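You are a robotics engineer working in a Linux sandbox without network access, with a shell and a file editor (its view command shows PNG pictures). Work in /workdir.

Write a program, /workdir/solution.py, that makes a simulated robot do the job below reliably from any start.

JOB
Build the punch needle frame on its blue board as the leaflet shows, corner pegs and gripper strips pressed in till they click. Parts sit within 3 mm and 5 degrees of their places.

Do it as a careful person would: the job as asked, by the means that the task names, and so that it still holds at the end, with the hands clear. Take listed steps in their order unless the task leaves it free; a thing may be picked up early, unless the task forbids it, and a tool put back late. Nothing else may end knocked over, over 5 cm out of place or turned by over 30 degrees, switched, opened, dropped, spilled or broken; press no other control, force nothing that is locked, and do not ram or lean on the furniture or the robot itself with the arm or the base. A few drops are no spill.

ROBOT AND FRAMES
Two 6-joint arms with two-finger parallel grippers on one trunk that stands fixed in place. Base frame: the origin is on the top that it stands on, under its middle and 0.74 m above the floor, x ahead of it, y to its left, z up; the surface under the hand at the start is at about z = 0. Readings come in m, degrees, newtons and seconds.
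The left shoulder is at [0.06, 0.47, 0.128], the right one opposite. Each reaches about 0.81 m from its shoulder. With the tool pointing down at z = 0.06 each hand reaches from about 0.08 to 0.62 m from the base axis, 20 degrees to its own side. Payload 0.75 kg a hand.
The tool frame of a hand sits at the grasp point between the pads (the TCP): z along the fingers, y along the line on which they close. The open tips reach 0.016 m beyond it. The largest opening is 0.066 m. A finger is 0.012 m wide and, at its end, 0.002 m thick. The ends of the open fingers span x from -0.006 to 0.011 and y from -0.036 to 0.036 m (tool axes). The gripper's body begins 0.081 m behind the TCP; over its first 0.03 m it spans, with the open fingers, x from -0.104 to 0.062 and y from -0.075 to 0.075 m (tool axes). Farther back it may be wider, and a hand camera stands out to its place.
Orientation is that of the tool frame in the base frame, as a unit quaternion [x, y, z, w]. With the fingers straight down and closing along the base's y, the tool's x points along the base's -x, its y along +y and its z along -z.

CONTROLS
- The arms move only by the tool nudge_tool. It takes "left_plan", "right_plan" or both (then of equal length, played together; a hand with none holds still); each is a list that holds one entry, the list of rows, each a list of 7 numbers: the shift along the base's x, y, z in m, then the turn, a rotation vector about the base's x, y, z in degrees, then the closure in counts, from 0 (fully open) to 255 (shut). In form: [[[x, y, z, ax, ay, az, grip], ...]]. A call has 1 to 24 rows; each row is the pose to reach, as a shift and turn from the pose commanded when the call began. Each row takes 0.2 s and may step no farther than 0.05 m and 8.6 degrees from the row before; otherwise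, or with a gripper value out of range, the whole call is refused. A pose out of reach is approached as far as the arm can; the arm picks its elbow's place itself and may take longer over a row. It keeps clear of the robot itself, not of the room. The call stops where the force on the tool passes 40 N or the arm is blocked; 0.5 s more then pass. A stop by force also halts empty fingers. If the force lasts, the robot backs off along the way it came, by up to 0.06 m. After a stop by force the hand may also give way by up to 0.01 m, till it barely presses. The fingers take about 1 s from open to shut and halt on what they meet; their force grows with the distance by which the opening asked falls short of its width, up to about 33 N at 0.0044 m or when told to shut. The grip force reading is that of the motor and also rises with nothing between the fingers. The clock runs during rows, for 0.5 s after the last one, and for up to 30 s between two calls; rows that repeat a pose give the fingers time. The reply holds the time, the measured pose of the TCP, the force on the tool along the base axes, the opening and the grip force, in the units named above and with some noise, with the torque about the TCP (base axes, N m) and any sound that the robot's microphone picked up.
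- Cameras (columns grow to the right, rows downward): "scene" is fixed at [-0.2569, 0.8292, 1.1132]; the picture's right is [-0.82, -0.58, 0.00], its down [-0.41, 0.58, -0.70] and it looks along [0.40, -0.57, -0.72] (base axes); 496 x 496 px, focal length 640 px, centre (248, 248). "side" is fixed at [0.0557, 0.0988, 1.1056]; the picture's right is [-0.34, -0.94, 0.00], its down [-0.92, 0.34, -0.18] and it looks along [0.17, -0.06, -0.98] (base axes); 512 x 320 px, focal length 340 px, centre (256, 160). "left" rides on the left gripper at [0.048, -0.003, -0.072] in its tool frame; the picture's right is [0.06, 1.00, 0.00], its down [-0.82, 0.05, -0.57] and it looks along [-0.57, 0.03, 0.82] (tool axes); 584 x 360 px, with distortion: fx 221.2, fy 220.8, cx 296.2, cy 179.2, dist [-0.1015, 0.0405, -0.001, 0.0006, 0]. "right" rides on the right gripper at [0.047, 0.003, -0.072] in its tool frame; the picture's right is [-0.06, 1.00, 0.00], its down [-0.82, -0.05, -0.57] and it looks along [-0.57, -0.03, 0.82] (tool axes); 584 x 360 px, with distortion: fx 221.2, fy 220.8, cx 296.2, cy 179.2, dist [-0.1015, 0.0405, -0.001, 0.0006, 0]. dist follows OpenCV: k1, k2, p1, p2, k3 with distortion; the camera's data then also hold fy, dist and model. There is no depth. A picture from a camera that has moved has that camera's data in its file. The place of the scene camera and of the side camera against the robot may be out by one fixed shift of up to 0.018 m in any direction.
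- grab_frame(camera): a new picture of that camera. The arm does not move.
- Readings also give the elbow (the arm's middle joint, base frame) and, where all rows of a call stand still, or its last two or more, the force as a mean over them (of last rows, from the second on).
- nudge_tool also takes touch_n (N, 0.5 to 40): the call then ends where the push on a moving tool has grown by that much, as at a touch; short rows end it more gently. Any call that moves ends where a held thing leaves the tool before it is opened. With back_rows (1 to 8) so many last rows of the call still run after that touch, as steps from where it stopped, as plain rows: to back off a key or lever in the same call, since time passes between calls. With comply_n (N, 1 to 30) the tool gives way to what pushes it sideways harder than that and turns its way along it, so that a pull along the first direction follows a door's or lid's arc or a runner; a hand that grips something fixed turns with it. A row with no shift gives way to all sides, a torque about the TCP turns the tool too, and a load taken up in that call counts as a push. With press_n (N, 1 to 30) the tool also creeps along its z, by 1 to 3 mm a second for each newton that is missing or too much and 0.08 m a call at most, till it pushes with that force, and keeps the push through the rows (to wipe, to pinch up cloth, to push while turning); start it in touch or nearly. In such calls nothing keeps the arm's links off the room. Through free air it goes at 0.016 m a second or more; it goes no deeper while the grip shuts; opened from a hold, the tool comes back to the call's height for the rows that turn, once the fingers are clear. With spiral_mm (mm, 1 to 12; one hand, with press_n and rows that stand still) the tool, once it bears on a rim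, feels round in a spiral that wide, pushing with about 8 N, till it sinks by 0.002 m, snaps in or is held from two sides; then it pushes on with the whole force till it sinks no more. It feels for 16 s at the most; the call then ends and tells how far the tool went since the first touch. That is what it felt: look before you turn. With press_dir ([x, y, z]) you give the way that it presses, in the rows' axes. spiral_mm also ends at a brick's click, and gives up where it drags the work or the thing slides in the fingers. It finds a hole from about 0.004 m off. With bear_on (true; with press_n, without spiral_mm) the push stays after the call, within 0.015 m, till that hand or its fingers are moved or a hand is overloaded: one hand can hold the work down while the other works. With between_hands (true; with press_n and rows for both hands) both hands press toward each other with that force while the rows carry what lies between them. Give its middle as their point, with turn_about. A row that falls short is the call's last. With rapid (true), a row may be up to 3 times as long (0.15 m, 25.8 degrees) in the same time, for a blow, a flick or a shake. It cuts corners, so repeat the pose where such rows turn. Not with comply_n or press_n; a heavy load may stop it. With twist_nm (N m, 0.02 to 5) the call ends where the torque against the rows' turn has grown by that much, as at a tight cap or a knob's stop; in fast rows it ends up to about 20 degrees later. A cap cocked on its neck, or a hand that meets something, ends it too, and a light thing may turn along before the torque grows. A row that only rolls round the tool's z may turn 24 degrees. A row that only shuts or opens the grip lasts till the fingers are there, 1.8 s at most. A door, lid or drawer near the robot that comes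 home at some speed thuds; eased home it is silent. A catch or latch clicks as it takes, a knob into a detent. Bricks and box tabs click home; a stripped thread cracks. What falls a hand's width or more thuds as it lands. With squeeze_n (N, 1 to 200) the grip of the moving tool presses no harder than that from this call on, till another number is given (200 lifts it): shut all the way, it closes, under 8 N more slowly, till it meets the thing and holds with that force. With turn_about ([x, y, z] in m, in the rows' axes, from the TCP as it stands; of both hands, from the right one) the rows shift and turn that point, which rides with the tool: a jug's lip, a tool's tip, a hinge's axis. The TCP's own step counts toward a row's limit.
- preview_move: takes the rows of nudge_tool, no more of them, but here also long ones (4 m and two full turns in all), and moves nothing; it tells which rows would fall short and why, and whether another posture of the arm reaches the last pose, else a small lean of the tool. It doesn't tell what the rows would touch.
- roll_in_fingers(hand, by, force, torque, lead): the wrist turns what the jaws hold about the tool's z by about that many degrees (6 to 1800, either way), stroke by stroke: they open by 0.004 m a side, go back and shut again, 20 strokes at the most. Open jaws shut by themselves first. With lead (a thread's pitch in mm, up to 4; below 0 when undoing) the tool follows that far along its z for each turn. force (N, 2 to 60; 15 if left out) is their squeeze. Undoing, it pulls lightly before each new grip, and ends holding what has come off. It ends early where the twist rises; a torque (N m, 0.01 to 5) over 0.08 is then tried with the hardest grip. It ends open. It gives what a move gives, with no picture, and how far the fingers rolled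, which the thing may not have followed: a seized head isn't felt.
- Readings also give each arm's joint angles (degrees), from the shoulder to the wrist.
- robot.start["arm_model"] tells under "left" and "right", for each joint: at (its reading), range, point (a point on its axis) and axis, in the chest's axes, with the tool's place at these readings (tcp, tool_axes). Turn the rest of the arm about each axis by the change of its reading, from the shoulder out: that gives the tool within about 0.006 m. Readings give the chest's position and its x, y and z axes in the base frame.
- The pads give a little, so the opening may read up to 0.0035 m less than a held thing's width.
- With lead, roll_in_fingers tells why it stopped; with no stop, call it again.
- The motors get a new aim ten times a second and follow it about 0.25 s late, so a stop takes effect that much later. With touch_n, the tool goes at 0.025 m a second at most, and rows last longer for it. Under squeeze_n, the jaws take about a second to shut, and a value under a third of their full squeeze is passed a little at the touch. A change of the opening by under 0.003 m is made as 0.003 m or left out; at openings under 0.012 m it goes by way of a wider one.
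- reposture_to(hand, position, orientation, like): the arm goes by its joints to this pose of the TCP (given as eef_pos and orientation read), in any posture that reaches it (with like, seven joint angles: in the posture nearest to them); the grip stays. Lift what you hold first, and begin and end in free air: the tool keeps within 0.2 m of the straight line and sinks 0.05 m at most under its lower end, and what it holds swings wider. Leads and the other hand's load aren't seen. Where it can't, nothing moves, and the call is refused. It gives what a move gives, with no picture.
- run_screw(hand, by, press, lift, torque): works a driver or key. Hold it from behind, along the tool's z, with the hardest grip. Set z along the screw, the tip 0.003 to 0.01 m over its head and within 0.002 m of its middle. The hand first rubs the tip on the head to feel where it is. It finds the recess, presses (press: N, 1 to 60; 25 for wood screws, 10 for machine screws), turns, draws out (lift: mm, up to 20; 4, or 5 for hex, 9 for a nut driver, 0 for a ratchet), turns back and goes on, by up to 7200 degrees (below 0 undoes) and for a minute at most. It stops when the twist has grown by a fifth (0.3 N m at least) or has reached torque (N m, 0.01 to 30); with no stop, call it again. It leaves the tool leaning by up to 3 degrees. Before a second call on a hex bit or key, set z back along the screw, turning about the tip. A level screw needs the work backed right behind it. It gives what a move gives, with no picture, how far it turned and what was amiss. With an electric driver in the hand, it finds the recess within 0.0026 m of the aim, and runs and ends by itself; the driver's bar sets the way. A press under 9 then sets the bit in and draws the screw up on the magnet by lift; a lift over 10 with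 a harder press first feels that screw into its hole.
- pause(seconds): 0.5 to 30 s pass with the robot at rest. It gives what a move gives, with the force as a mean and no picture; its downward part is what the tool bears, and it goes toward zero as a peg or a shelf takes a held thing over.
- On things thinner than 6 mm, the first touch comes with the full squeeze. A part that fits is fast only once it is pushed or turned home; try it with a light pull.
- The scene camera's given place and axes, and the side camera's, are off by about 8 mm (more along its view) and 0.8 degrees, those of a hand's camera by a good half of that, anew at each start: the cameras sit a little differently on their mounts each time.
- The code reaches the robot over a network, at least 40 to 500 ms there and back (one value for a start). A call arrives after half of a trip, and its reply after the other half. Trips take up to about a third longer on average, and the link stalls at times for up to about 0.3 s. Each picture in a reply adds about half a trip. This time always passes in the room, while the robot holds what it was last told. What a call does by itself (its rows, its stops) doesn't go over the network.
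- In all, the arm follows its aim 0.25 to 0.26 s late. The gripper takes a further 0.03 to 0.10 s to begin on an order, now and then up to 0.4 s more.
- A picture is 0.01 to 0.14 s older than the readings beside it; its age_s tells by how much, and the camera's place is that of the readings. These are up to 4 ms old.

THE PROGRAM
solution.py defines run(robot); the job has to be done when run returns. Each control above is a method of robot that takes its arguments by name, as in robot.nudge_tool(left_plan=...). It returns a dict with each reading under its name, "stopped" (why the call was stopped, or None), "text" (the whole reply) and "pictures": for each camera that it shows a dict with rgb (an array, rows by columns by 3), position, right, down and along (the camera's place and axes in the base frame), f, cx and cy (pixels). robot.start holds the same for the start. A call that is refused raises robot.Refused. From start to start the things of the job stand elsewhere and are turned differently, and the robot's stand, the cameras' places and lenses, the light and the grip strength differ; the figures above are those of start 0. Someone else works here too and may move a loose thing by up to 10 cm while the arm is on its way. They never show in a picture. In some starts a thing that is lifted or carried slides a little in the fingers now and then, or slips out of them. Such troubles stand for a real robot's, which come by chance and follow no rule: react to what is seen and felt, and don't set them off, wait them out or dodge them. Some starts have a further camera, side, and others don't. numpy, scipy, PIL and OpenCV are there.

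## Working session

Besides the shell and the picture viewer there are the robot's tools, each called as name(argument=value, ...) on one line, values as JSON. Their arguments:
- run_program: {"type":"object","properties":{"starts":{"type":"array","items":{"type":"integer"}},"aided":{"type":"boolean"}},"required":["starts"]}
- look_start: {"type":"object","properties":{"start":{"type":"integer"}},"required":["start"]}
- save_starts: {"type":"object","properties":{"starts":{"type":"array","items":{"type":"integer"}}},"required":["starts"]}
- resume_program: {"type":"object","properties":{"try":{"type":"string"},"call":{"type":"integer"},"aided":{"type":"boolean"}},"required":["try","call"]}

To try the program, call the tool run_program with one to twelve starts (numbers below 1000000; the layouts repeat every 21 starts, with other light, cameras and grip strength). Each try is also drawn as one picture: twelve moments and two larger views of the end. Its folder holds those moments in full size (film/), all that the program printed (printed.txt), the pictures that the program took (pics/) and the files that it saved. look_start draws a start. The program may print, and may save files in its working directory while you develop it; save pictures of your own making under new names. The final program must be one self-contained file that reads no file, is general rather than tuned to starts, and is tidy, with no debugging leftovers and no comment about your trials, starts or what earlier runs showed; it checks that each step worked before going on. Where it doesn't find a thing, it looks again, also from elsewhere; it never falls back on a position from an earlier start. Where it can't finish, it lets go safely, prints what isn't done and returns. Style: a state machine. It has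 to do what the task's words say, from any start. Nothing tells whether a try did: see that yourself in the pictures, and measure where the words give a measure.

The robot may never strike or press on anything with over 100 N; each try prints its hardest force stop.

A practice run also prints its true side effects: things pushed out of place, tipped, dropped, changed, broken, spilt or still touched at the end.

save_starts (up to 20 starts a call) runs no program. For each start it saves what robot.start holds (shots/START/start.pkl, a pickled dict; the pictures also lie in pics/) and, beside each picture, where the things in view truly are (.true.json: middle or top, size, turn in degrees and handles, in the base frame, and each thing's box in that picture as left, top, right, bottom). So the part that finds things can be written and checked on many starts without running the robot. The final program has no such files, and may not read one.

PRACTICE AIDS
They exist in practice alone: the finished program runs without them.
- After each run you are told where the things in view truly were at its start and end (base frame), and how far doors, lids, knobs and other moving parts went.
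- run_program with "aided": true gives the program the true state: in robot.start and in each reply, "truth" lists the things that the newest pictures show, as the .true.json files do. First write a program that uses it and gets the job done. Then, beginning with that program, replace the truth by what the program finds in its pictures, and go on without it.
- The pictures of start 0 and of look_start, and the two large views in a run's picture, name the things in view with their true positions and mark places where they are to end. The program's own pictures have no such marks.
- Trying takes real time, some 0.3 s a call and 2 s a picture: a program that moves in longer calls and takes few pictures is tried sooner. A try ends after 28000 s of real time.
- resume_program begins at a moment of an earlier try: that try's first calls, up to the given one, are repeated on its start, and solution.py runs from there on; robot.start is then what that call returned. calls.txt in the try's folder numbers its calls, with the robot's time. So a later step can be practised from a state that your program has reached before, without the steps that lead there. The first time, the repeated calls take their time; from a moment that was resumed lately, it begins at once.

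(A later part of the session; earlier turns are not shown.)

```bash
cd /workdir; cat src/h_hand.py; cat dev/fp.py
```

```text
# ------------------------------------------------------------------ hands

JOINT_SETS = np.array(list(itertools.product((0, 1), repeat=6)))[1:]
JOINT_JUMP = np.array([0.08, 0.08, 0.1, 0.2, 0.25, 0.2]) * DEG


def viewpoint(target, yaw, distance, slant=0.0):
    """The tool's pose at which the free part of its camera's picture shows the target."""
    R = turn(Z * yaw) @ turn(Y * (16 * DEG - slant)) @ DOWN
    return pose(np.array(target) - R @ (SIGHT * distance + CAMERA_PLACE), R)


class Hand:
    """An arm with its gripper and its camera, moved in the terms of the room."""

    def __init__(self, arm, world, planner, palette):
        self.arm, self.name, self.world, self.planner, self.palette = arm, arm.name, world, planner, palette
        self.side = 1 if self.name == "left" else -1
        self.other = None

    @property
    def T(self):
        return self.world.tool(self.name, self.arm.q)[0]

    @property
    def load(self):
        return next((part for part in self.world.parts if part.holder == self.name), None)

    def points(self):
        """Points on the hand and on what it holds, in the tool frame."""
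        points, part = hand_points(self.arm.width), self.load
        if part:
            corners = part.shape.corners
            points = np.vstack([points, carry(part.T, np.linspace(corners[:4], corners[4:], 9).reshape(-1, 3))])
        return points

    def take_readings(self):
        self.other.arm.read(self.arm.reply)
        for hand in (self, self.other):
            self.world.follow_arm(hand.name, hand.arm.q)

    def snap(self):
        self.arm.rest()
        self.take_readings()
        self.check_load()
        picture = Picture(self.arm.robot.grab_frame(camera=self.name)["pictures"][self.name], self.name, self.arm.q, self.arm.width)
        self.palette.classify(picture)
        return picture

    def look(self):
        picture = self.snap()
        self.world.observe(picture)
        return picture

    def open_to(self, width):
        if abs(width - self.arm.width) > 0.0015 or self.arm.grip == 255:
            self.arm.set_opening(width)

    def close(self):
        self.arm.set_opening(0)
        self.arm.rest()
        self.take_readings()

    def check_load(self):
        part = self.load
        if part and self.arm.width < part.width - 0.005:
            self.world.forget(part)
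            raise Setback(f"the {part.kind} slipped out of the {self.name} hand")

    def run(self, postures):
        free = self.arm.run(postures)
        self.take_readings()
        self.check_load()
        if not free:
            self.planner.failures[self.name].append(self.world.tool(self.name, postures[-1])[0])
            raise Setback(f"the {self.name} arm didn't get there: {self.arm.reply['stopped'] or 'out of reach'}")

    def slide(self, *goals, stride=0.012):
        """Goes straight through poses nearby."""
        stops = [self.arm.T] + [self.world.reading_for(self.name, goal) for goal in goals]
        self.run([q for a, b in zip(stops, stops[1:]) for q in self.arm.line(a, b, stride)])

    def raised(self, T):
        """The pose above T in which all clears the parts, drawn in as far as the arm's reach calls for."""
        T = shifted(T, Z * max(0, CARRY_HEIGHT - carry(T, self.points())[:, 2].min()))
        inward = unit((self.arm.chain.shoulder - T[:3, 3]) * (1, 1, 0))
        for _ in range(10):
            if self.planner.posture(self.name, T)[2] > JOINT_LOW[2]:
                break
            T = shifted(T, 0.004 * inward)
        return T

    def lifted(self, q):
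        """A posture on the way, raised where the hand or its load would pass too low."""
        chain, lack = self.arm.chain, CARRY_HEIGHT - carry(self.world.tool(self.name, q)[0], self.points())[:, 2].min()
        return chain.inverse(shifted(chain.forward(q)[0], Z * lack)) if lack > 0.002 else q

    def risk(self, postures):
        """How near a way comes to the fixtures, the parts, the other hand and the joints' limits."""
        offset = self.world.errors[self.name][OFFSET]
        points = np.array([carry(self.arm.chain.forward(q + offset)[0], self.points()[::3]) for q in postures])
        other = carry(self.other.T, self.other.points()[::7])
        gaps = (self.planner.fixture_gap(points).min(1) - 0.025, points[..., 2].min(1) - CARRY_HEIGHT + 0.004,
                norm(points[:, ::3, None] - other, axis=3).min((1, 2)) - 0.08, np.array([joint_margin(q) for q in postures]))
        return sum(max(0, min(0, gap[0], gap[-1]) - gap.min()) for gap in gaps) + 1e-4 * len(postures)

    def travel(self, goal):
        """Goes up, over and down, by way of the board's middle where the direct way is tight."""
        arm, reading = self.arm, lambda T: self.world.reading_for(self.name, T)
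        start, end = self.raised(self.T), self.raised(goal)
        middle = (start[:3, 3] + end[:3, 3]) / 2
        hubs = [middle + 0.02 * Z] + [np.array([0.3, y, middle[2] + 0.01]) for y in (middle[1], 0.25 * self.side)]
        routes = []
        for vias in [[]] + [[pose(hub, T[:3, :3]) for T in (start, end)] for hub in hubs]:
            stops = [arm.chain.inverse(reading(T)) for T in (start, *vias, end)]
            routes.append([stops[0]] + [self.lifted(q) for a, b in zip(stops, stops[1:]) for q in arm.between(a, b)])
            if self.risk(routes[-1]) < 0.008:
                break
        route = min(routes, key=self.risk)
        self.run(arm.line(arm.T, reading(start), 0.02) + route[1:] + arm.line(reading(end), reading(goal), 0.02))

    def settle(self, goal, marks, tolerance, tries=8, scale=np.diag([1, 1, 0.4])):
        """Turns as few joints as will do till the marks, points in the tool frame, are where the goal has them."""
        arm, aim = self.arm, self.world.reading_for(self.name, goal)
        for attempt in range(tries + 1):
            T, points, axes = arm.chain.forward(arm.q)
            at = carry(T, marks)
            miss = (carry(aim, marks) - at) @ scale
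            worst = norm(miss, axis=1).max()
            if worst < tolerance or attempt == tries:
                return worst
            wanted = np.r_[miss.ravel() / np.sqrt(len(at)), 0.015 * step_between(T, aim)[3:]]
            levers = np.cross(axes[:, None], at - points[:, None]) @ scale / np.sqrt(len(at))
            J = np.c_[levers.reshape(6, -1), 0.015 * axes].T
            options = []
            for moved in JOINT_SETS:
                K = J * moved
                change = np.linalg.solve(K.T @ K + 1e-5 * np.eye(6), K.T @ wanted)
                options.append((norm(wanted - K @ change) ** 2 + norm(K * JOINT_JUMP) ** 2, change))
            self.run([arm.q + min(options, key=lambda option: option[0])[1]])

    def see(self, part):
        picture = self.look()
        if not self.world.bears_out(picture, part):
            raise Setback(f"the {part.kind} is not where it was")
        return picture

    def approach(self, goal):
        """Goes to a pose with the other hand out of the way, and opens if there is no load."""
        self.other.park()
        self.travel(goal)
        if not self.load:
            self.open_to(FULL_OPENING)

    def look_about(self, goal):
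        """Looks from both sides of a pose, where the load hides less of what lies under it."""
        for offset in (-0.07, 0.05):
            T = self.raised(goal @ pose(X * offset))
            if np.isfinite(self.planner.awkwardness(self.name, T)) and self.planner.fixture_gap(carry(T, self.points())).min() > 0:
                self.travel(T)
                self.look()

    def take(self, part, move):
        """From over the part: closes round it, and makes sure that the pads have its width between them."""
        aim = lambda: self.world.locate(part)[0] @ move.grasp.tool
        depth = FINGER_TIP[2] - carry(inverse(move.grasp.tool), part.shape.corners)[:, 2].clip(0).min() + 0.005
        part.failed_grasps.append(move.grasp.tool)
        self.open_to(move.opening)
        self.slide(backed(aim(), depth))
        self.look()
        self.settle(backed(aim(), depth), FINGER_TIP[None], 0.0007, tries=4)
        self.slide(aim(), stride=0.008)
        self.settle(aim(), FINGER_TIP[None], 0.001, tries=2, scale=np.eye(3))
        self.close()
        if not -0.0037 < self.arm.width - move.grasp.width < 0.0025:
            self.world.loosen(part, SLIPPED if part.holder else MOVED[part.kind])
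            raise Setback(f"the fingers missed the {part.kind}")
        self.world.grip(part, self.name, inverse(move.grasp.tool))
        part.width, part.failed_grasps = move.grasp.width, []
        if part.kind == "peg":
            part.T = hanging(part.T, Z)

    def height_over(self, aim, marks):
        return (carry(self.T, marks) - carry(aim, marks))[:, 2].mean()

    def arc_at(self, aim, marks):
        """The way that the marks go at the aim as the shoulder turns down."""
        _, points, axes = self.arm.chain.forward(self.arm.q)
        return np.cross(axes[1], carry(aim, marks).mean(0) - points[1])

    def line_up(self, aim, marks, tolerance):
        """Settles the load a little over the aim, on the arc along which the shoulder would lower it there."""
        arc = self.arc_at(aim, marks)
        rise = arc / arc[2]
        self.settle(shifted(aim, 0.0035 * rise), marks, tolerance, 10, np.array([X, Y, (-rise[0], -rise[1], 0.15)]))

    def lower(self, aim, marks, depth, leans):
        """Lowers the load by the shoulder alone till it is that far under the aim, or bears on something."""
        arm = self.arm
        slack = (arm.play(arm.q) + arm.q - arm.command)[1]
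        first = slack - (self.height_over(aim, marks) + depth + 0.0015) / self.arc_at(aim, marks)[2]
        for angle in [max(first, 0.2 * DEG)] + [0.4 * DEG] * (leans - 1):
            if self.height_over(aim, marks) > -depth:
                arm.lean(angle)
                self.take_readings()

    def push_till_click(self, most_force, most_way):
        """Pushes straight down, harder while it gets no farther. Each joint's command leads by what that force bends it."""
        arm, force = self.arm, 0.0
        floor = arm.T[2, 3] - most_way
        while force <= most_force and arm.T[2, 3] > floor and not arm.clicked:
            T, points, axes = arm.chain.forward(arm.q + self.world.errors[self.name][OFFSET])
            levers, height = -np.cross(axes, carry(T, FINGER_TIP) - points)[:, 2], arm.T[2, 3]
            descent = arm.chain.inverse(shifted(arm.T, -0.003 * Z)) - arm.q
            way = np.sign(descent) * (abs(descent) > 0.1 * DEG)
            if not arm.lead_to(arm.q + descent + way * arm.play(arm.q) + force * levers / STIFFNESS, way):
                break
            force += 4 * (height - arm.T[2, 3] < 0.0015)
        arm.lead_to(arm.q, np.zeros(6))
        self.take_readings()

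    def let_go(self, opening):
        part = self.load
        self.open_to(opening)
        self.world.rehome(part, None)
        self.world.loosen(part, six(0.002, 0.1) if part.kind == "peg" else six(0.0007, (0.015, 0.015, 0.005)))
        self.slide(backed(self.T, HOVER))

    def put_down_here(self):
        """Lowers the load, if there is one, till it is about to touch, and lets go."""
        if self.load:
            points = carry(self.T, self.points())
            clearance = (points[:, 2] - ground(self.world, points, self.world.solids())).min()
            try:
                self.slide(shifted(self.T, -Z * clearance), stride=0.006)
            finally:
                if self.load:
                    self.let_go(self.load.width + 0.016)

    def park(self):
        if self.side * self.T[1, 3] < 0.36 or self.T[2, 3] < 0.12:
            self.travel(pose((0.28, 0.42 * self.side, 0.16), turn(-Z * self.side * 30 * DEG) @ DOWN))
"""fp.py RUN..: looks for parts that aren't there in the pictures of a run; lists what would be accepted"""
from rp import *
import copy
KINDS=os.environ.get('K','peg').split(',');STEP=int(os.environ.get('STEP',3));OFF=int(os.environ.get('OFF',0))
for d in sorted(x for p in sys.argv[1:] for x in glob.glob(f'/workdir/runs/{p}*')):
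    run=os.path.basename(d);F=frames(run);snaps=sorted(int(f[:-4]) for f in os.listdir(d+'/snap'));calls=0
    for n0,n1 in list(zip(snaps,snaps[1:]))[1+OFF::STEP]:
        fr=[f for f in F if n0<f[0]<=n1][:2]
        if not fr: continue
        S,job=snap(f'{run}:{n0}');W=job.world;pics=[]
        for n,h,p,last in fr:
            pic=picture(S,job,(n,h,p),last);W.observe(pic);pics.append(pic)
        if any(b.missed or b.T is None for b in W.bodies): continue
        FITS=[];_fit=S.Outline.fit;_pt=S.put_to_test;REC=[]
        def fit(s,c,r):
            m=_fit(s,c,r);FITS.append('%.2f/%.2f/%d'%(m.edges,m.fill,m.count));return m
        def pt(w,ps,part,T):
            FITS.clear();q,T2=_pt(w,ps,part,T);REC.append((q,T2,list(FITS)));return q,T2
        S.Outline.fit=fit;S.put_to_test=pt
        for kind in KINDS:
            extra=S.Body(kind,W.parts[0].slot);W.parts.append(extra);W.put=lambda b,T,s:setattr(b,'found',T);REC.clear()
            S.find_parts(W,pics);W.parts.pop();calls+=1
            if hasattr(extra,'found'):
                T=extra.found;q,_,fs=next(r for r in REC if r[1] is T)
                dist=lambda P:np.min([o.shape.distance(S.carry(S.inverse(W.locate(o)[0]),P)) for o in W.bodies]+[P[:,2]-S.ground(W,P)],axis=0)
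                P=S.carry(T,np.outer((-.015,-.005,.007),S.Z) if kind=='peg' else np.outer((-.7,0,.7),S.X*extra.shape.high[0]))
                print(run[-7:],n0,kind,'%.2f'%q,(T[:3,3]*1e3).round(),T[:3,2].round(1),(dist(P)*1e3).round(),*fs,flush=True)
    print(run,calls,'calls',flush=True)
```

```bash
cd /workdir; cat src/d_vision.py; sed -n 1,110p src/b_shapes.py
```

```text
# ------------------------------------------------------------------ pictures


def lookup(image, pixels):
    pixels = pixels.astype(np.float32)
    return cv2.remap(image, pixels[..., 0], pixels[..., 1], cv2.INTER_LINEAR, borderMode=cv2.BORDER_REPLICATE)


class Picture:
    """One frame of a hand camera, with the joint angles and the opening that it was taken at."""

    def __init__(self, frame, hand, q, width):
        self.hand, self.q, self.width = hand, q, width
        self.focal = np.array([frame["f"], frame.get("fy", frame["f"])])
        self.centre = np.array([frame["cx"], frame["cy"]])
        self.dist = np.array(frame.get("dist", np.zeros(5)))
        self.rgb = frame["rgb"]
        self.size = np.array(self.rgb.shape[1::-1])
        self.tone, self.light = (cv2.GaussianBlur((self.rgb.astype(np.float32) + 4) ** power, (0, 0), 0.6) for power in (0.5, 2.2))
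        self.glare = (self.rgb.min(2) > 245).astype(np.float32)
        self.chances = self.room = self.camera = None
        self.matches = {}

    def project(self, points):
        """Pixels of points in the camera's frame."""
        xy = points[..., :2] / np.maximum(points[..., 2:], 1e-4)
        k1, k2, p1, p2, k3 = self.dist
        x, y = xy[..., 0], xy[..., 1]
        r2 = np.minimum(x * x + y * y, 5)
        skewed = np.stack([2 * p1 * x * y + p2 * (r2 + 2 * x * x), p1 * (r2 + 2 * y * y) + 2 * p2 * x * y], -1)
        return (xy * (1 + r2 * (k1 + r2 * (k2 + r2 * k3)))[..., None] + skewed) * self.focal + self.centre

    def mask_fingers(self, mount):
        """Notes for each pixel how far it is from the fingers and from the picture's border."""
        free = np.ones(self.rgb.shape[:2], np.uint8)
        for side in (1, -1):
            corners = finger_lines(self.width, side)
            corners = np.vstack([corners, corners[-1] + side * 0.12 * Y])
            pixels = self.project(carry(inverse(mount), np.linspace(corners[:-1], corners[1:], 8, axis=1).reshape(-1, 3)))
            pixels = np.vstack([pixels, (pixels[-1, 0], 900), (pixels[0, 0], 900)])
            cv2.fillPoly(free, [pixels.round().astype(np.int32)], 0)
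        free[[0, -1]] = free[:, [0, -1]] = 0
        self.room = cv2.distanceTransform(free, cv2.DIST_L2, 3)

    def room_at(self, points):
        """The room round the pixels of points in the camera's frame; zero where they don't show."""
        pixels = np.clip(self.project(points), 0, self.size - 1).round().astype(int)
        ahead = (points[..., 2] > 0.02) & (norm(points[..., :2], axis=-1) < 2.1 * points[..., 2])
        return self.room[pixels[..., 1], pixels[..., 0]] * ahead

    def ribbing(self, shape, T):
        """How strongly the face of a strip that lies toward T's z is ribbed by pins; zero where it doesn't show."""
        along, across = np.meshgrid(np.arange(-100, 100) * 0.0005, np.arange(-10, 11) * 0.0005)
        local = carry(inverse(self.camera) @ T, np.dstack([along, across, np.full_like(along, STRIP_WIDTH / 2)]))
        pixels = self.project(local)
        shown = (self.room_at(local) > 3) & (lookup(self.chances[shape.stuff], pixels) > 60)
        window = np.hanning(200) * cv2.blur(shown.astype(float), (21, 1)) ** 2 * (self.room_at(local) > 3)
        if unit(carry(inverse(T), self.camera[:3, 3]) - Z * STRIP_WIDTH / 2)[2] < 0.35 or window.mean() < 0.1:
            return 0.0
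        tone = lookup(self.tone, pixels).mean(2)
        waves = np.exp(2j * np.pi * np.outer(along[0], np.linspace(0.93, 1.07, 7) / PIN_PITCH))
        power = abs((tone / cv2.blur(tone, (21, 1)) - 1) * window @ waves) ** 2
        return np.median(np.sqrt(power.reshape(3, 7, -1).mean(1).max(1))) / window.sum(1).mean()


class Palette:
    """Tells the materials by their colours, taken against the felt's so that a camera's tint drops out.

    A colour is its log brightness, log red over green and log blue over green. Each row gives a material,
    a weight, a mean colour and the lower triangle of the root of its covariance."""

    SHADES = (
        (FELT, 0.25, (-0.31, 0.04, -0.03), (0.174, 0.001, 0.040, 0.003, -0.018, 0.028)),
        (FELT, 1.75, (0.01, 0.01, 0.00), (0.124, 0.003, 0.032, 0.001, -0.014, 0.017)),
        (WOOD, 0.15, (0.15, 0.58, -0.75), (0.239, -0.019, 0.037, 0.042, -0.044, 0.047)),
        (WOOD, 1.64, (0.64, 0.50, -0.65), (0.133, -0.018, 0.030, 0.029, -0.033, 0.035)),
        (WOOD, 0.21, (0.24, 0.49, -0.62), (0.186, -0.008, 0.038, 0.001, -0.054, 0.032)),
        (ORANGE, 0.32, (-0.05, 0.80, -0.89), (0.314, -0.025, 0.037, 0.013, -0.056, 0.097)),
        (ORANGE, 0.68, (0.30, 0.72, -0.67), (0.200, -0.064, 0.048, 0.083, -0.094, 0.059)),
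        (RED, 0.10, (-0.40, 1.36, -0.32), (0.207, -0.041, 0.083, 0.035, -0.052, 0.068)),
        (RED, 0.90, (0.05, 1.23, -0.32), (0.122, -0.051, 0.067, 0.009, -0.011, 0.022)),
        (GREEN, 0.12, (-0.24, 0.04, -0.96), (0.176, -0.006, 0.034, 0.018, -0.024, 0.068)),
        (GREEN, 0.88, (0.10, 0.09, -0.85), (0.126, 0.002, 0.021, 0.014, 0.035, 0.064)),
        (BROWN, 0.22, (-0.19, 0.53, -0.46), (0.371, -0.047, 0.095, 0.040, -0.153, 0.061)),
        (BROWN, 0.78, (-0.02, 0.56, -0.45), (0.233, -0.012, 0.055, 0.011, -0.072, 0.035)),
        (ROBOT, 0.60, (-0.82, 0.36, -0.32), (0.208, -0.032, 0.036, 0.040, -0.024, 0.043)),
        (ROBOT, 0.40, (-0.38, 0.28, -0.23), (0.219, -0.009, 0.028, 0.002, -0.027, 0.036)),
        (OTHER, 1.26, (0.00, 0.59, -0.68), (0.150, -0.018, 0.029, 0.056, -0.083, 0.052)),
        (OTHER, 0.24, (0.25, 0.47, -0.41), (0.199, -0.034, 0.041, 0.061, -0.058, 0.048)),
        (OTHER, 1.00, (0.77, 0.32, -0.33), (0.270, -0.024, 0.029, 0.035, -0.027, 0.025)),
        (OTHER, 0.30, (0.27, 0.53, -1.11), (0.217, -0.022, 0.023, 0.024, -0.043, 0.097)),
    )
    AXES = np.array([[1 / 3, 1 / 3, 1 / 3], [1, -1, 0], [0, -1, 1]], np.float32)
    LOW, STEP, CELLS = np.array([-1.6, -0.3, -1.5]), np.array([0.1, 0.02, 0.02]), (30, 100, 90)

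    def __init__(self):
        colours = self.LOW + self.STEP * np.indices(self.CELLS).reshape(3, -1).T
        density = np.zeros((OTHER + 1, len(colours)))
        density[OTHER] = 1.0
        for stuff, weight, mean, triangle in self.SHADES:
            root = np.zeros((3, 3))
            root[np.tril_indices(3)] = triangle
            squares = (((colours - mean) @ np.linalg.inv(root).T) ** 2).sum(1)
            density[stuff] += weight / np.linalg.det(root) * (1 + squares / 9) ** -6
        self.table = (255 * density / density.sum(0)).astype(np.uint8)
        self.felts = {}

    def classify(self, picture):
        colour = np.log(cv2.GaussianBlur(picture.rgb.astype(np.float32), (0, 0), 0.7) + 6) @ self.AXES.T
        sample = colour[::3, ::3].reshape(-1, 3)
        blue = sample[(sample[:, 2] - sample[:, 1] > 0.18) & (sample[:, 0] > 3.4)]
        felts = self.felts.setdefault(picture.hand, [])
        if len(blue) > 1000 and len(felts) < 15:
            felts.append(np.median(blue, axis=0))
        felt = np.median(felts, axis=0) if felts else np.array([4.3, -0.22, 0.19])
        cell = np.clip((colour - (felt + self.LOW - self.STEP / 2)) / self.STEP, 0, np.array(self.CELLS) - 1).astype(np.int32)
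        picture.chances = self.table[:OTHER, np.ravel_multi_index(np.moveaxis(cell, 2, 0), self.CELLS)]


@dataclass
class Match:
    """How a shape fits a picture: the step to its best pose, what the edges tell about it, and how well they agree."""
    step: np.ndarray
    information: np.ndarray
    count: int
    edges: float
    fill: float
    pixels: np.ndarray
    agrees: np.ndarray

    @property
    def quality(self):
        return self.edges * min(1.0, self.fill / 0.6)


class Outline:
    """The edge points of one shape that a camera can see."""

    def __init__(self, picture, camera, shape, T, screens, own=False):
        self.picture, self.camera, self.to_camera = picture, camera, inverse(camera)
        self.shape, self.T, self.screens, self.own = shape, T, screens, own
        self.select(T)

    def select(self, T):
        picture, shape, camera = self.picture, self.shape, self.camera
        eye = carry(inverse(T), camera[:3, 3])
        point, tangent, outward, shown, outline = shape.seen_from(eye)
        local = carry(self.to_camera @ T, point)
        skip = np.ceil(3.5 * norm(local, axis=1) / picture.focal[0] / shape.spacing).astype(int)
        keep = shown & (shape.rank % skip == 0) & (local[:, 2] < 0.5)
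        facing = keep.sum()
        if self.own:
            pixels = picture.project(local)
            keep, outline = (pixels > 6).all(1) & (pixels < picture.size - 6).all(1), np.ones(len(point), bool)
        else:
            keep &= picture.room_at(local) > 3
            keep[keep] = ~shape.hides(point[keep], eye, -2e-4)
        for other, pose_of_other, margin in self.screens:
            into = inverse(pose_of_other)
            keep[keep] = ~other.hides(carry(into @ T, point[keep]), carry(into, camera[:3, 3]), margin)
        self.point, self.tangent, self.outward = point[keep], tangent[keep], outward[keep]
        self.outline, self.stuff = outline[keep], shape.stuffs[keep]
        self.count = int(keep.sum())
        self.scant = self.count < min(45, 0.3 * facing)
        crosswise = abs(self.tangent[:, np.argmax(shape.high - shape.low)]) < 0.7
        self.among_pins = crosswise & self.outline & np.isin(self.stuff, (RED, GREEN))
        self.weight = np.where(crosswise, np.clip(0.5 * (~crosswise).sum() / max(crosswise.sum(), 1), 1, 4), 1.0)

    def place(self, step):
        """Pixels, outward normals, and how far each pixel moves along its normal with the shape's step."""
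        T = nudged(self.T, step)
        M = self.to_camera @ T
        local = carry(M, self.point)
        moved = self.picture.project(local + 1e-5 * np.r_[np.zeros((1, 3)), self.to_camera[:3, :3].T][:, None])
        pixels, slope = moved[0], np.moveaxis(moved[1:] - moved[0], 0, 2) / 1e-5
        along = unit(np.einsum("nij,nj->ni", slope, self.tangent @ T[:3, :3].T))
        normal = np.c_[-along[:, 1], along[:, 0]]
        pull = np.einsum("ni,nij->nj", normal, slope)
        sign = np.where((pull * (self.outward @ T[:3, :3].T)).sum(1) < 0, -1.0, 1.0)[:, None]
        pull *= sign
        return pixels, normal * sign, np.c_[pull, np.cross(self.point @ T[:3, :3].T, pull)]

    @staticmethod
    def scan(image, pixels, normal, reach):
        """The strength of edges along each normal, in steps of half a pixel."""
        offsets = np.arange(-reach - 0.5, reach + 0.6, 0.5)
        values = lookup(image, pixels[:, None] + normal[:, None] * offsets[:, None])
        return norm(values[:, 2:] - values[:, :-2], axis=2)

    def nearest_peaks(self, image, pixels, normal, reach):
        """How far along each normal the likeliest edge lies, and how strong it is."""
        strength, rows = self.scan(image, pixels, normal, reach), np.arange(self.count)
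        offsets = np.arange(-reach, reach + 0.1, 0.5)[1:-1]
        left, middle, right = strength[:, :-2], strength[:, 1:-1], strength[:, 2:]
        merit = (middle >= left) * (middle > right) * middle * np.exp(-(offsets / reach) ** 2)
        k = merit.argmax(1)
        left, middle, right, found = left[rows, k], middle[rows, k], right[rows, k], merit[rows, k] > 0.2
        return found * (offsets[k] + 0.25 * (left - right) / np.minimum(left - 2 * middle + right, -1e-6)), found * middle

    def likeness(self, pixels, normal, offsets, stuffs):
        """How much the pixels along each normal look like that point's stuff."""
        out = np.zeros((self.count, len(offsets)), np.float32)
        for stuff in np.unique(stuffs):
            mine = stuffs == stuff
            out[mine] = lookup(self.picture.chances[stuff], pixels[mine, None] + normal[mine, None] * offsets[:, None])
        return out / 255

    def sway(self, cover):
        """By how many pixels the edges may be off."""
        slope = self.place(np.zeros(6))[2]
        return np.percentile(np.sqrt(np.einsum("ni,ij,nj->n", slope, cover, slope)), 90)

    def search(self, step, cover, rng):
        """The likeliest step, found by drawing from the covariance and scoring edges and colours."""
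        pixels, normal, slope = self.place(step)
        reach = int(np.clip(3 * self.sway(cover), 2, 45))
        side = int(np.clip(reach / 2, 2, 8))
        inside = np.cumsum(self.likeness(pixels, normal, np.arange(-reach - side, reach + side + 0.1, 0.5), self.stuff), axis=1)
        contrast = (2 * inside[:, 2 * side:-2 * side] - inside[:, :-4 * side] - inside[:, 4 * side:]) / (2 * side)
        strength = self.scan(self.picture.tone, pixels, normal, reach)
        peaks = strength >= cv2.dilate(strength, np.ones((1, 3)))
        peaks = (peaks * strength / (strength + 0.5)).astype(np.float32)
        root = np.linalg.cholesky(cover + 1e-14 * np.eye(6))
        start = np.linalg.solve(root, step)
        mean, scale, rows = start, np.eye(6), np.arange(self.count)
        for blur in (max(reach / 6, 1), max(reach / 14, 0.8), 0.7, 0.5):
            ridge = cv2.GaussianBlur(peaks, (8 * int(blur + 1) + 1, 1), 2 * blur) * np.sqrt(2 * np.pi) * 2 * min(blur, 1.5)
            score = (np.minimum(ridge, 1) * 0.6 + contrast * self.outline[:, None]) * self.weight[:, None] / self.weight.sum()
            tries = mean + np.r_[np.zeros((1, 6)), rng.standard_normal((199, 6))] @ scale.T
            column = np.rint(2 * ((tries - start) @ (slope @ root).T + reach)).astype(int)
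            gain = (score[rows, np.clip(column, 0, 4 * reach)] * (abs(column - 2 * reach) <= 2 * reach)).sum(1)
            best = tries[np.argsort(0.006 * (tries ** 2).sum(1) - gain)[:14]]
            mean, scale = best[0], np.linalg.cholesky(np.cov(best.T) + 0.08 * scale @ scale.T)
        return root @ mean, reach

    def fit(self, cover, rng):
        """The best of as many searches as the doubt about the pose calls for, judged by the edges that show in that pose."""
        matches, enough = [], 1
        while len(matches) < enough:
            step, reach = self.search(np.zeros(6), cover, rng)
            if reach > 10:
                step = self.search(step, cover / 4, rng)[0]
            matches.append(self.refine(step, cover))
            best = max(matches, key=lambda m: m.quality - 0.002 * m.step @ np.linalg.solve(cover, m.step))
            enough = reach // 12 + 1 if best.quality > 0.9 else reach // 3
        if self.own or (abs(best.step) < six(0.002, 3 * DEG)).all():
            return best
        self.select(nudged(self.T, best.step))
        return self.refine(best.step, cover) if self.count >= 10 else replace(best, edges=0.0)

    def refine(self, step, cover):
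        """Draws the shape onto the nearest edges. Blur may make the whole outline a little wider or narrower."""
        swell, depths = 0.0, np.array([-1.5, -2.5, -3.5])
        pixels, normal, _ = self.place(step)
        veiled = self.likeness(pixels, normal, depths, np.full(self.count, ROBOT)).min(1) > 0.6
        dazzled = lookup(self.picture.glare, pixels[:, None] + normal[:, None] * np.array([[-2], [2]])).min(1) > 0.5
        trust = self.weight * ((self.stuff == ROBOT) | ~veiled) * ~dazzled
        for reach, tolerance in ((3, 1.2), (2.5, 0.7), (2, 0.5), (2, 0.4)):
            pixels, normal, slope = self.place(step)
            gap, strength = self.nearest_peaks(self.picture.tone, pixels, normal, reach)
            gap += self.nearest_peaks(self.picture.light, pixels + normal * gap[:, None], normal, 1.0)[0]
            strength *= ~self.among_pins | (self.likeness(pixels, normal, -depths, self.stuff).min(1) < 0.6)
            miss, found = gap - swell * self.outline, strength > 0
            weight = trust * strength / (strength + 0.5) / (1 + (miss / tolerance) ** 2)
            weight *= min(1, 30 / max(weight.sum(), 1)) / 0.4 ** 2
            target, rim = gap + slope @ step, weight * self.outline
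            coupling, firmness = slope.T @ rim, rim.sum() + 1 / 0.25 ** 2
            information = slope.T @ (slope * weight[:, None]) - np.outer(coupling, coupling) / firmness
            pull = slope.T @ (weight * target) - coupling * (rim @ target) / firmness
            step = cover @ np.linalg.solve(np.eye(6) + information @ cover, pull)
            swell = rim @ (target - slope @ step) / firmness
        agrees = found & (abs(miss) < 0.9)
        share, rim = trust * np.where(self.outline, 1, 0.4) + 1e-9, trust * self.outline + 1e-9
        inner = self.likeness(pixels, normal, depths, self.stuff).max(1)
        return Match(step, information, int((trust > 0).sum()), share @ agrees / share.sum(), rim @ inner / rim.sum(), pixels, agrees)

# ------------------------------------------------------------------ shapes

FELT, WOOD, ORANGE, RED, GREEN, BROWN, ROBOT, OTHER = range(8)

BOARD_TOP = 0.008
FELT_HALF = np.array([0.1408, 0.4262])
BOARD_HALF = np.array([0.145, 0.43])
RACK_CENTRE, RACK_HALF, RACK_PITCH = np.array([-0.013, -0.3855, 0.0195]), np.array([0.1073, 0.015, 0.0115]), 0.058
BAR_WIDTH, BAR_HEIGHT, NOTCH_WIDTH, HOLE_RADIUS = 0.030, 0.024, 0.0308, 0.0042
LONG_NOTCH, SHORT_NOTCH = 0.100, 0.080
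GROOVE_WIDTH, GROOVE_DEPTH = 0.0155, 0.004
STRIP_WIDTH, STRIP_HEIGHT, PIN_PITCH = 0.014, 0.0115, 0.0035
HEAD_RADIUS, HEAD_LENGTH, SHANK_RADIUS, SHANK_LENGTH = 0.009, 0.014, 0.004, 0.021
SITE_HALF = np.array([0.13, 0.11])
FINGER_TIP = np.array([0.0035, 0.0, 0.0155])
SAMPLE_STEP, BEVEL = 0.002, 0.00013


class Shape:
    """Points on a thing's edges, each with its tangent and the normals of the two faces that meet there,
    and the boxes that the thing fills."""

    def __init__(self, stuff):
        self.stuff = stuff
        self.samples, self.boxes = [], []

    def edge(self, a, b, first, second, outline=True, stuff=None):
        a, b = np.array([a, b]) - BEVEL * outline * (first + second)
        count = max(2, round(norm(b - a) / SAMPLE_STEP))
        for i in range(count):
            self.samples.append((a + (b - a) * (i + 0.5) / count, unit(b - a), first, second, outline,
                                 self.stuff if stuff is None else stuff, i - count // 2, norm(b - a) / count))

    def ring(self, centre, radius, first, facing, outline, count=16):
        for i in range(count):
            out = turn(Z * 2 * np.pi * i / count) @ X
            self.samples.append((centre + radius * out, np.cross(Z, out), first, facing * out, outline,
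                                 self.stuff, i, 4 * np.pi * radius / count))

    def prism(self, profile, width, centre=(0, 0, 0), stuff=None):
        """A profile in x and z, anticlockwise, drawn out along y."""
        corners = np.array([(x, 0, z) for x, z in profile]) + centre
        ends = np.roll(corners, -1, axis=0)
        normals = np.cross(Y, unit(ends - corners))
        for a, b, normal, earlier in zip(corners, ends, normals, np.roll(normals, 1, axis=0)):
            for side in (Y, -Y):
                self.edge(a + side * width / 2, b + side * width / 2, normal, side, stuff=stuff)
            self.edge(a - Y * width / 2, a + Y * width / 2, normal, earlier, np.cross(normal, earlier)[1] > 0, stuff)

    def block(self, half, centre=(0, 0, 0), stuff=None):
        x, y, z = half
        self.prism([(-x, -z), (x, -z), (x, z), (-x, z)], 2 * y, centre, stuff)
        self.boxes.append(np.r_[np.subtract(centre, half), np.add(centre, half)])

    def done(self, low, high):
        (self.point, self.tangent, self.first, self.second,
         self.outline, self.stuffs, self.rank, self.spacing) = map(np.array, zip(*self.samples))
        self.boxes, self.low, self.high = np.array(self.boxes), np.array(low), np.array(high)
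        self.corners = np.array(list(itertools.product(*zip(low, high))))
        return self

    def seen_from(self, eye):
        """The edge points, their tangents and their outward directions, and which of them face the eye
        and lie on the outline."""
        sight = unit(eye - self.point)
        a, b = (sight * self.first).sum(1), (sight * self.second).sum(1)
        outline = self.outline & (a * b <= 0)
        shown = (np.maximum(a, b) > 0) & (outline | (np.minimum(abs(a), abs(b)) > 0.15))
        return self.point, self.tangent, self.first + self.second, shown, outline

    def hides(self, points, eye, margin):
        ray = eye - points
        ray[abs(ray) < 1e-9] = 1e-9
        a = (self.boxes[:, :3] - margin - points[:, None]) / ray[:, None]
        b = (self.boxes[:, 3:] + margin - points[:, None]) / ray[:, None]
        enter, leave = np.minimum(a, b).max(2), np.maximum(a, b).min(2)
        return ((leave > np.maximum(enter, 0)) & (enter < 1)).any(1)

    def distance(self, points):
        """From each point to the thing, below zero inside it."""
        gap = np.maximum(self.boxes[:, :3] - points[:, None], points[:, None] - self.boxes[:, 3:])
        return (norm(np.maximum(gap, 0), axis=2) + np.minimum(gap.max(2), 0)).min(1)


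class PegShape(Shape):
    """A peg along z, head up, with its origin under the head."""

    PROFILE = ((HEAD_LENGTH, 0.0063), (HEAD_LENGTH - 0.003, HEAD_RADIUS), (0.001, HEAD_RADIUS), (0, 0.008),
               (0, SHANK_RADIUS), (0.001 - SHANK_LENGTH, SHANK_RADIUS), (-SHANK_LENGTH, 0.003))

    def __init__(self):
        super().__init__(BROWN)
        slopes = [np.array([0.0, 1.0])] + [unit(np.array([z0 - z1, r1 - r0]))
                                           for (z0, r0), (z1, r1) in zip(self.PROFILE, self.PROFILE[1:])] + [np.array([0.0, -1.0])]
        self.flanks = []
        for i, (z, radius) in enumerate(self.PROFILE):
            if i != 4:
                count = 28 if radius > 0.005 else 14
                for k in range(count):
                    out = turn(Z * 2 * np.pi * k / count) @ X
                    first, second = (s[0] * out + s[1] * Z for s in slopes[i:i + 2])
                    self.samples.append((z * Z + radius * out, np.cross(Z, out), first, second, True, BROWN, k, 0.004))
        self.rims = len(self.samples)
        for top, bottom, radius in ((HEAD_LENGTH - 0.004, 0.002, HEAD_RADIUS), (-0.002, 0.002 - SHANK_LENGTH, SHANK_RADIUS)):
            for side in (1, -1):
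                for k, z in enumerate(np.arange(bottom, top + 1e-4, 0.002)):
                    self.samples.append((z * Z, Z, X, X, True, BROWN, k, 0.004))
                    self.flanks.append(side * radius)
        self.flanks = np.array(self.flanks)
```

```bash
cd /workdir/dev; cat pegset.py; echo; cat pegset2.py; ls -la /tmp/p*.pkl; sed -n 110,199p ../src/b_shapes.py | grep -n "PegShape\|done\|boxes" ; sed -n 110,135p ../src/b_shapes.py; ls ../runs | tail -30
```

```text
"""replays surveys; records each peg hypothesis with features"""
from util import *
src=open('sv.py').read()
hook='''
_pt=S.put_to_test;REC=[];FITS=[]
_fit=S.Outline.fit
def fit(s,c,r):
    m=_fit(s,c,r);FITS.append((round(m.quality,2),round(m.edges,2),round(float(m.fill),2),m.count,s.scant));return m
S.Outline.fit=fit
def pt(world,pictures,part,T):
    FITS.clear();q,T2=_pt(world,pictures,part,T)
    if part.kind=='peg' and q>.45:
        core=S.carry(T2,np.outer((-.017,-.011,-.005,.003,.011),S.Z));rad=np.array([4,4,4,9,9])/1e3
        gap=np.min([o.shape.distance(S.carry(S.inverse(o.T),core)) for o in world.bodies if o.T is not None]+[core[:,2]-S.ground(world,core)],axis=0)-rad
        REC.append((d,q,T2,T,list(FITS),gap.min(),world.board.T))
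    return q,T2
S.put_to_test=pt
'''
exec(src.replace("S=lib()\n","S=lib()\n"+hook))
pickle.dump(REC,open(os.environ['OUT'],'wb'))

from util import *
R=pickle.load(open('/tmp/p1.pkl','rb'))+pickle.load(open('/tmp/p2.pkl','rb'));rows={}
for d,q,T,T0,F,gap,B in R:
    L=int(d.split('start')[1])%21;tr=[t for t in truth(L) if t['name']=='corner peg'];bt=[t for t in truth(L) if 'board' in t['name']][0]
    c=T[:3,3]-.0035*T[:3,2];c[:2]-=B[:2,3]-bt['centre'][:2]
    e,i=min((np.linalg.norm(c-t['centre']),i) for i,t in enumerate(tr))
    key=(d[-12:],i if e<.025 else tuple((c[:2]*40).round()))
    rows.setdefault(key,[]).append((q,e,gap,F,c))
T=[];Fa=[]
for k,v in rows.items():
    q,e,gap,F,c=max(v,key=lambda x:x[0]);(T if isinstance(k[1],int) else Fa).append((q,k[0],e,gap,F,c))
for name,X in (('true, worst',sorted(T,key=lambda x:x[0])[:14]),('true, deepest',sorted(T,key=lambda x:x[3])[:6]),('false, best',sorted(Fa,key=lambda x:-x[0])[:22])):
    print(name,len(T),len(Fa))
    for q,d,e,gap,F,c in X: print('%.2f'%q,d,'e%.0f gap%.1f'%(e*1e3,gap*1e3),(c*1e3).round(),' '.join('%.2f/%.2f/%d%s'%(f[1],f[2],f[3],'s'*int(f[4])) for f in F))
-rw-r--r-- 1 agent agent 127596 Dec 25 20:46 /tmp/p1.pkl
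-rw-r--r-- 1 agent agent 100615 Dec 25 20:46 /tmp/p2.pkl
3:        self.done((-HEAD_RADIUS, -HEAD_RADIUS, -SHANK_LENGTH), (HEAD_RADIUS, HEAD_RADIUS, HEAD_LENGTH))
38:    boxes = [(-a, -w, -h, a, w, floor)]
43:        boxes += [(-a, s * y, floor, a, s * w, h), (s * x, -w, floor, s * a, w, h),
45:    shape.boxes = [np.r_[np.minimum(box[:3], box[3:]), np.maximum(box[:3], box[3:])] for box in boxes]
46:    return shape.done((-end, -w, -h), (end, w, h))
52:    return shape.done(-half, half)
64:    return shape.done((*-BOARD_HALF, 0), (*BOARD_HALF, RACK_CENTRE[2] + RACK_HALF[2]))
82:    shape.boxes = np.zeros((0, 6))
83:    return shape.done((-0.03, -0.05, -0.05), (0.02, 0.05, 0.02))
86:SHAPES = {"board": board_shape(), "peg": PegShape(),
        self.flanks = np.array(self.flanks)
        self.cylinders = ((0.0005, HEAD_LENGTH - 0.0005, HEAD_RADIUS), (0.0005 - SHANK_LENGTH, 0.001, SHANK_RADIUS))
        self.done((-HEAD_RADIUS, -HEAD_RADIUS, -SHANK_LENGTH), (HEAD_RADIUS, HEAD_RADIUS, HEAD_LENGTH))

    def seen_from(self, eye):
        point, tangent, outward, shown, outline = super().seen_from(eye)
        point, toward = point.copy(), unit(eye * [1, 1, 0])
        lean = np.minimum(abs(self.flanks) / max(norm(eye[:2]), 1e-6), 1)
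        out = np.outer(lean, toward) + np.outer(np.sign(self.flanks) * np.sqrt(1 - lean ** 2), np.cross(Z, toward))
        point[self.rims:] += out * abs(self.flanks)[:, None]
        outward[self.rims:], outline[self.rims:] = out, lean < 0.9
        return point, tangent, outward, outline | (shown & (point[:, 2] == HEAD_LENGTH) & (toward @ eye < eye[2])), outline

    def hides(self, points, eye, margin):
        ray, hit = eye - points, np.zeros(len(points), bool)
        for bottom, top, radius in self.cylinders:
            ends = np.sort((np.array([bottom - margin, top + margin]) - points[:, 2:]) / (ray[:, 2:] + 1e-12), axis=1)
            enter, leave = np.maximum(ends[:, 0], 0), np.minimum(ends[:, 1], 1)
            nearest = -(points[:, :2] * ray[:, :2]).sum(1) / ((ray[:, :2] ** 2).sum(1) + 1e-12)
            at = points + np.clip(nearest, enter, leave)[:, None] * ray
            hit |= (enter < leave) & (norm(at[:, :2], axis=1) < radius + margin)
        return hit

    def distance(self, points):
        gaps = [np.c_[norm(points[:, :2], axis=1) - radius, np.maximum(bottom - points[:, 2], points[:, 2] - top)]
                for bottom, top, radius in self.cylinders]
034_start112
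035_start127
035_start128
035_start130
035_start131
035_start132
035_start134
035_start139
035_start142
036_start127
036_start129
036_start130
036_start131
036_start132
036_start133
036_start135
036_start142
037_start142
038_start142
039_start126
039_start136
039_start137
039_start138
039_start140
039_start141
039_start142
039_start143
039_start144
039_start145
039_start146
```

```bash
cd /workdir; cat src/i_frame.py; cat dev/rp.py
```

```text
# ------------------------------------------------------------------ the frame

ENTRY = {"long bar": 0.0, "short bar": BAR_HEIGHT, "peg": SHANK_LENGTH, "long strip": GROOVE_DEPTH, "short strip": GROOVE_DEPTH}
MARKS = {kind: np.outer((1, -1), X * reach) for kind, reach in
         (("long bar", LONG_NOTCH), ("short bar", SHORT_NOTCH), ("long strip", 0.07), ("short strip", 0.055))}
MARKS["peg"] = -SHANK_LENGTH * Z[None]
IN_SLOT = {"long bar": (0.02, 0.02, 0.004), "short bar": (0.014, 0.006, 0.028), "peg": (0.003, 0.003, 0.019),
           "long strip": (0.003, 0.002, 0.004), "short strip": (0.003, 0.002, 0.004)}
UNSEATED = {"short bar": six((0.004, 0.0003, 0.005), (0.01, 0.05, 0)), "peg": six((0, 0, 0.004), 0.01),
            "long strip": six((0.002, 0.0002, 0.002), (0.03, 0.02, 0)), "short strip": six((0.002, 0.0002, 0.002), (0.03, 0.025, 0))}
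LEEWAY = {"peg": 0.005, "long strip": 0.0015, "short strip": 0.0015}
IN_LINE, LEVEL = np.array([0.003, 0.002, 0.003]), 0.003


@dataclass(eq=False)
class Slot:
    """A part's place in the frame, and the places of the bars that carry it."""
    kind: str
    nominal: np.ndarray
    hosts: list = field(default_factory=list)
    part: Body = None
    clicked: bool = False
    tries: int = 0
    lead: int = 0


class Frame:
    """The leaflet's steps as slots in their order. The frame stands wherever its first long bar has come to lie."""

    def __init__(self, world):
        self.world, self.site = world, None
        self.longs = [Slot("long bar", flat(0, side * SHORT_NOTCH, BAR_HEIGHT / 2, 0)) for side in (1, -1)]
        self.shorts = [Slot("short bar", flat(end * LONG_NOTCH, 0, BAR_HEIGHT / 2, np.pi / 2), self.longs) for end in (1, -1)]
        pegs = [Slot("peg", bar.nominal @ pose((end * SHORT_NOTCH, 0, BAR_HEIGHT / 2)), [bar]) for bar in self.shorts for end in (1, -1)]
        strips = [Slot(bar.kind.replace("bar", "strip"), bar.nominal @ pose(Z * ((BAR_HEIGHT + STRIP_HEIGHT) / 2 - GROOVE_DEPTH)), [bar])
                  for bar in self.longs + self.shorts]
        self.slots = self.longs + self.shorts + pegs + strips

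    def choose_site(self):
        """A place on the felt that the building arm reaches well and that few parts have to leave."""
        board = self.world.board.T

        def cost(site):
            covered = sum(self.overlaps(site, SITE_HALF + 0.01, part) for part in self.world.loose_parts() if part.kind != "long bar")
            return covered + ((site[1, 3] - 0.17) / 0.06) ** 2 + 10 * (site[1, 3] < 0.11)

        ends = FELT_HALF[1] - SITE_HALF[0] - 0.015
        self.site = min((board @ flat(-0.02, along, BOARD_TOP, np.pi / 2) for along in np.arange(-0.1, ends, 0.005)), key=cost)

    @staticmethod
    def overlaps(T, half, part):
        """Whether a part reaches into the rectangle of these half sizes round T."""
        corners = part.shape.corners
        points = carry(inverse(T) @ part.T, np.linspace(corners[:4], corners[4:], 25).reshape(-1, 3))
        return (abs(points[:, :2]) < half).all(1).any()

    def bar_pose(self, slot):
        """The pose of the bar in a slot, taken the way round that the slot has."""
        T = slot.part.T
        return T if T[:3, 0] @ (self.site @ slot.nominal)[:3, 0] > 0 else T @ HALF_TURN

    def follow_bars(self):
        first = next((slot for slot in self.longs if slot.part and slot.part.placed), None)
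        if first:
            self.site = levelled(self.bar_pose(first)) @ inverse(first.nominal)

    def seat(self, slot):
        """Where the part of a slot has to end, by the bars that are there."""
        self.follow_bars()
        if not slot.hosts:
            return self.site @ slot.nominal
        if len(slot.hosts) == 1:
            return self.bar_pose(slot.hosts[0]) @ inverse(slot.hosts[0].nominal) @ slot.nominal
        a, b = (carry(self.bar_pose(host), X * slot.nominal[0, 3]) for host in slot.hosts)
        return flat(*(a + b) / 2, np.arctan2(*(a - b)[1::-1]))

    def goals(self, slot):
        """The seat, with some leeway in height, in each turn that the part may have; over a peg, the camera is best inside the frame."""
        seat = shifted(self.seat(slot), Z * LEEWAY.get(slot.kind, 0))
        if slot.kind != "peg":
            return [(0.0, seat), (0.0, seat @ HALF_TURN)]
        inward = unit((self.site[:3, 3] - seat[:3, 3]) * (1, 1, 0))
        return [(1 - T[:3, 0] @ inward, T) for T in (seat @ flat(0, 0, 0, yaw * DEG) for yaw in range(15, 360, 30))]

    def misfit(self, slot, part):
        """How far a part's ends are from their places: along the slot, across it and in height."""
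        T, marks = inverse(self.seat(slot)) @ part.T, MARKS[slot.kind]
        if T[2, 2] < 0.95:
            return np.full(3, np.inf)
        return abs(carry(T if T[0, 0] > 0 else T @ HALF_TURN, marks) - marks).max(0)

    def parts(self):
        return [slot.part for slot in self.slots if slot.part and slot.part.placed]

    def is_pinned(self, slot):
        """Whether the slot's part has clicked, or lies under one that has."""
        return slot.clicked or any(self.is_pinned(other) for other in self.slots if slot in other.hosts)

    def review(self):
        """Notes which part is in which slot. What is pinned stays; what carries something, while it is seen about there."""
        self.follow_bars()
        pinned = [slot for slot in self.slots if self.is_pinned(slot)]
        carriers = [host for slot in self.slots if slot.part for host in slot.hosts]
        for part in self.world.parts:
            part.placed = any(slot.part is part for slot in pinned)
        for slot in (slot for slot in self.slots if slot not in pinned):
            slot.part, reach = None, np.add(IN_SLOT[slot.kind], 0.005 * (slot in carriers))
            for part in self.world.loose_parts() if all(host.part for host in slot.hosts) else ():
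                if not slot.part and part.kind == slot.kind and (self.misfit(slot, part) < reach).all():
                    slot.part, part.placed = part, True

    def notch_gaps(self, slot, T):
        """From the notches of a short bar at T to those of the long bars, in the axes of its seat."""
        notches = np.array([carry(self.bar_pose(host), X * slot.nominal[0, 3]) for host in slot.hosts])
        return (notches - carry(T, MARKS[slot.kind])) @ self.seat(slot)[:3, :3]

    def skew(self, slot):
        """The turn that would set a short bar's seat square to the long bars."""
        along = sum(self.bar_pose(host)[:3, 0] for host in slot.hosts) @ self.seat(slot)[:3, :3]
        return np.arctan2(along[0], -along[1])

    def is_done(self, slot):
        if slot.part is None or "bar" not in slot.kind or self.is_pinned(slot):
            return self.is_pinned(slot)
        if slot.hosts:
            return self.misfit(slot, slot.part)[2] < LEVEL
        return any(short.part for short in self.shorts) or (self.misfit(slot, slot.part) < IN_LINE * (1 + 0.15 * slot.tries)).all()

    def undone(self):
        return [slot for slot in self.slots if not self.is_done(slot)]

    def step(self):
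        """The slots that are left of the leaflet's present step."""
        undone = self.undone()
        return [slot for slot in undone if slot.kind == undone[0].kind]

    def blockers(self, slot):
        seat, half = self.seat(slot), SHAPES[slot.kind].high[:2] + 0.008
        return [part for part in self.world.loose_parts() if self.overlaps(seat, half, part)]

    def loosen(self, shift=0 * Z, scale=1.0):
        """Work on the frame may have shifted it a little, and its bars against each other, above all till the pegs are in."""
        for part in self.parts():
            part.T = shifted(part.T, shift)
        self.world.loosen_together(self.parts(), scale * six((0.002, 0.002, 0), (0, 0, 0.012)), self.site[:3, 3])
        play = 0.3 if any(slot.clicked for slot in self.slots) else scale
        for bar in self.longs + self.shorts:
            riders = [slot.part for slot in self.slots if slot.part and slot.part.placed and (slot is bar or slot.hosts == [bar])]
            if riders:
                self.world.loosen_together(riders, play * six((0.0007, 0.0007, 0), (0, 0, 0.005)), riders[0].T[:3, 3])
"""replay of looks from a snapshot"""
from util import *
def picture(S,job,fr,last):
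    n,h,p=fr;hand=job.hands[h]
    for x in job.hands.values():
        x.arm.read(last);job.world.follow_arm(x.name,x.arm.q)
    q=hand.arm.q
    pic=S.Picture(p,h,q,hand.arm.width);job.palette.classify(pic);return pic
def looks(run,n0,n1,S=None,job=None):
    if job is None: S,job=snap(f'{run}:{n0}')
    for n,h,p,last in frames(run):
        if n0<n<=n1: yield S,job,n,picture(S,job,(n,h,p),last)
```

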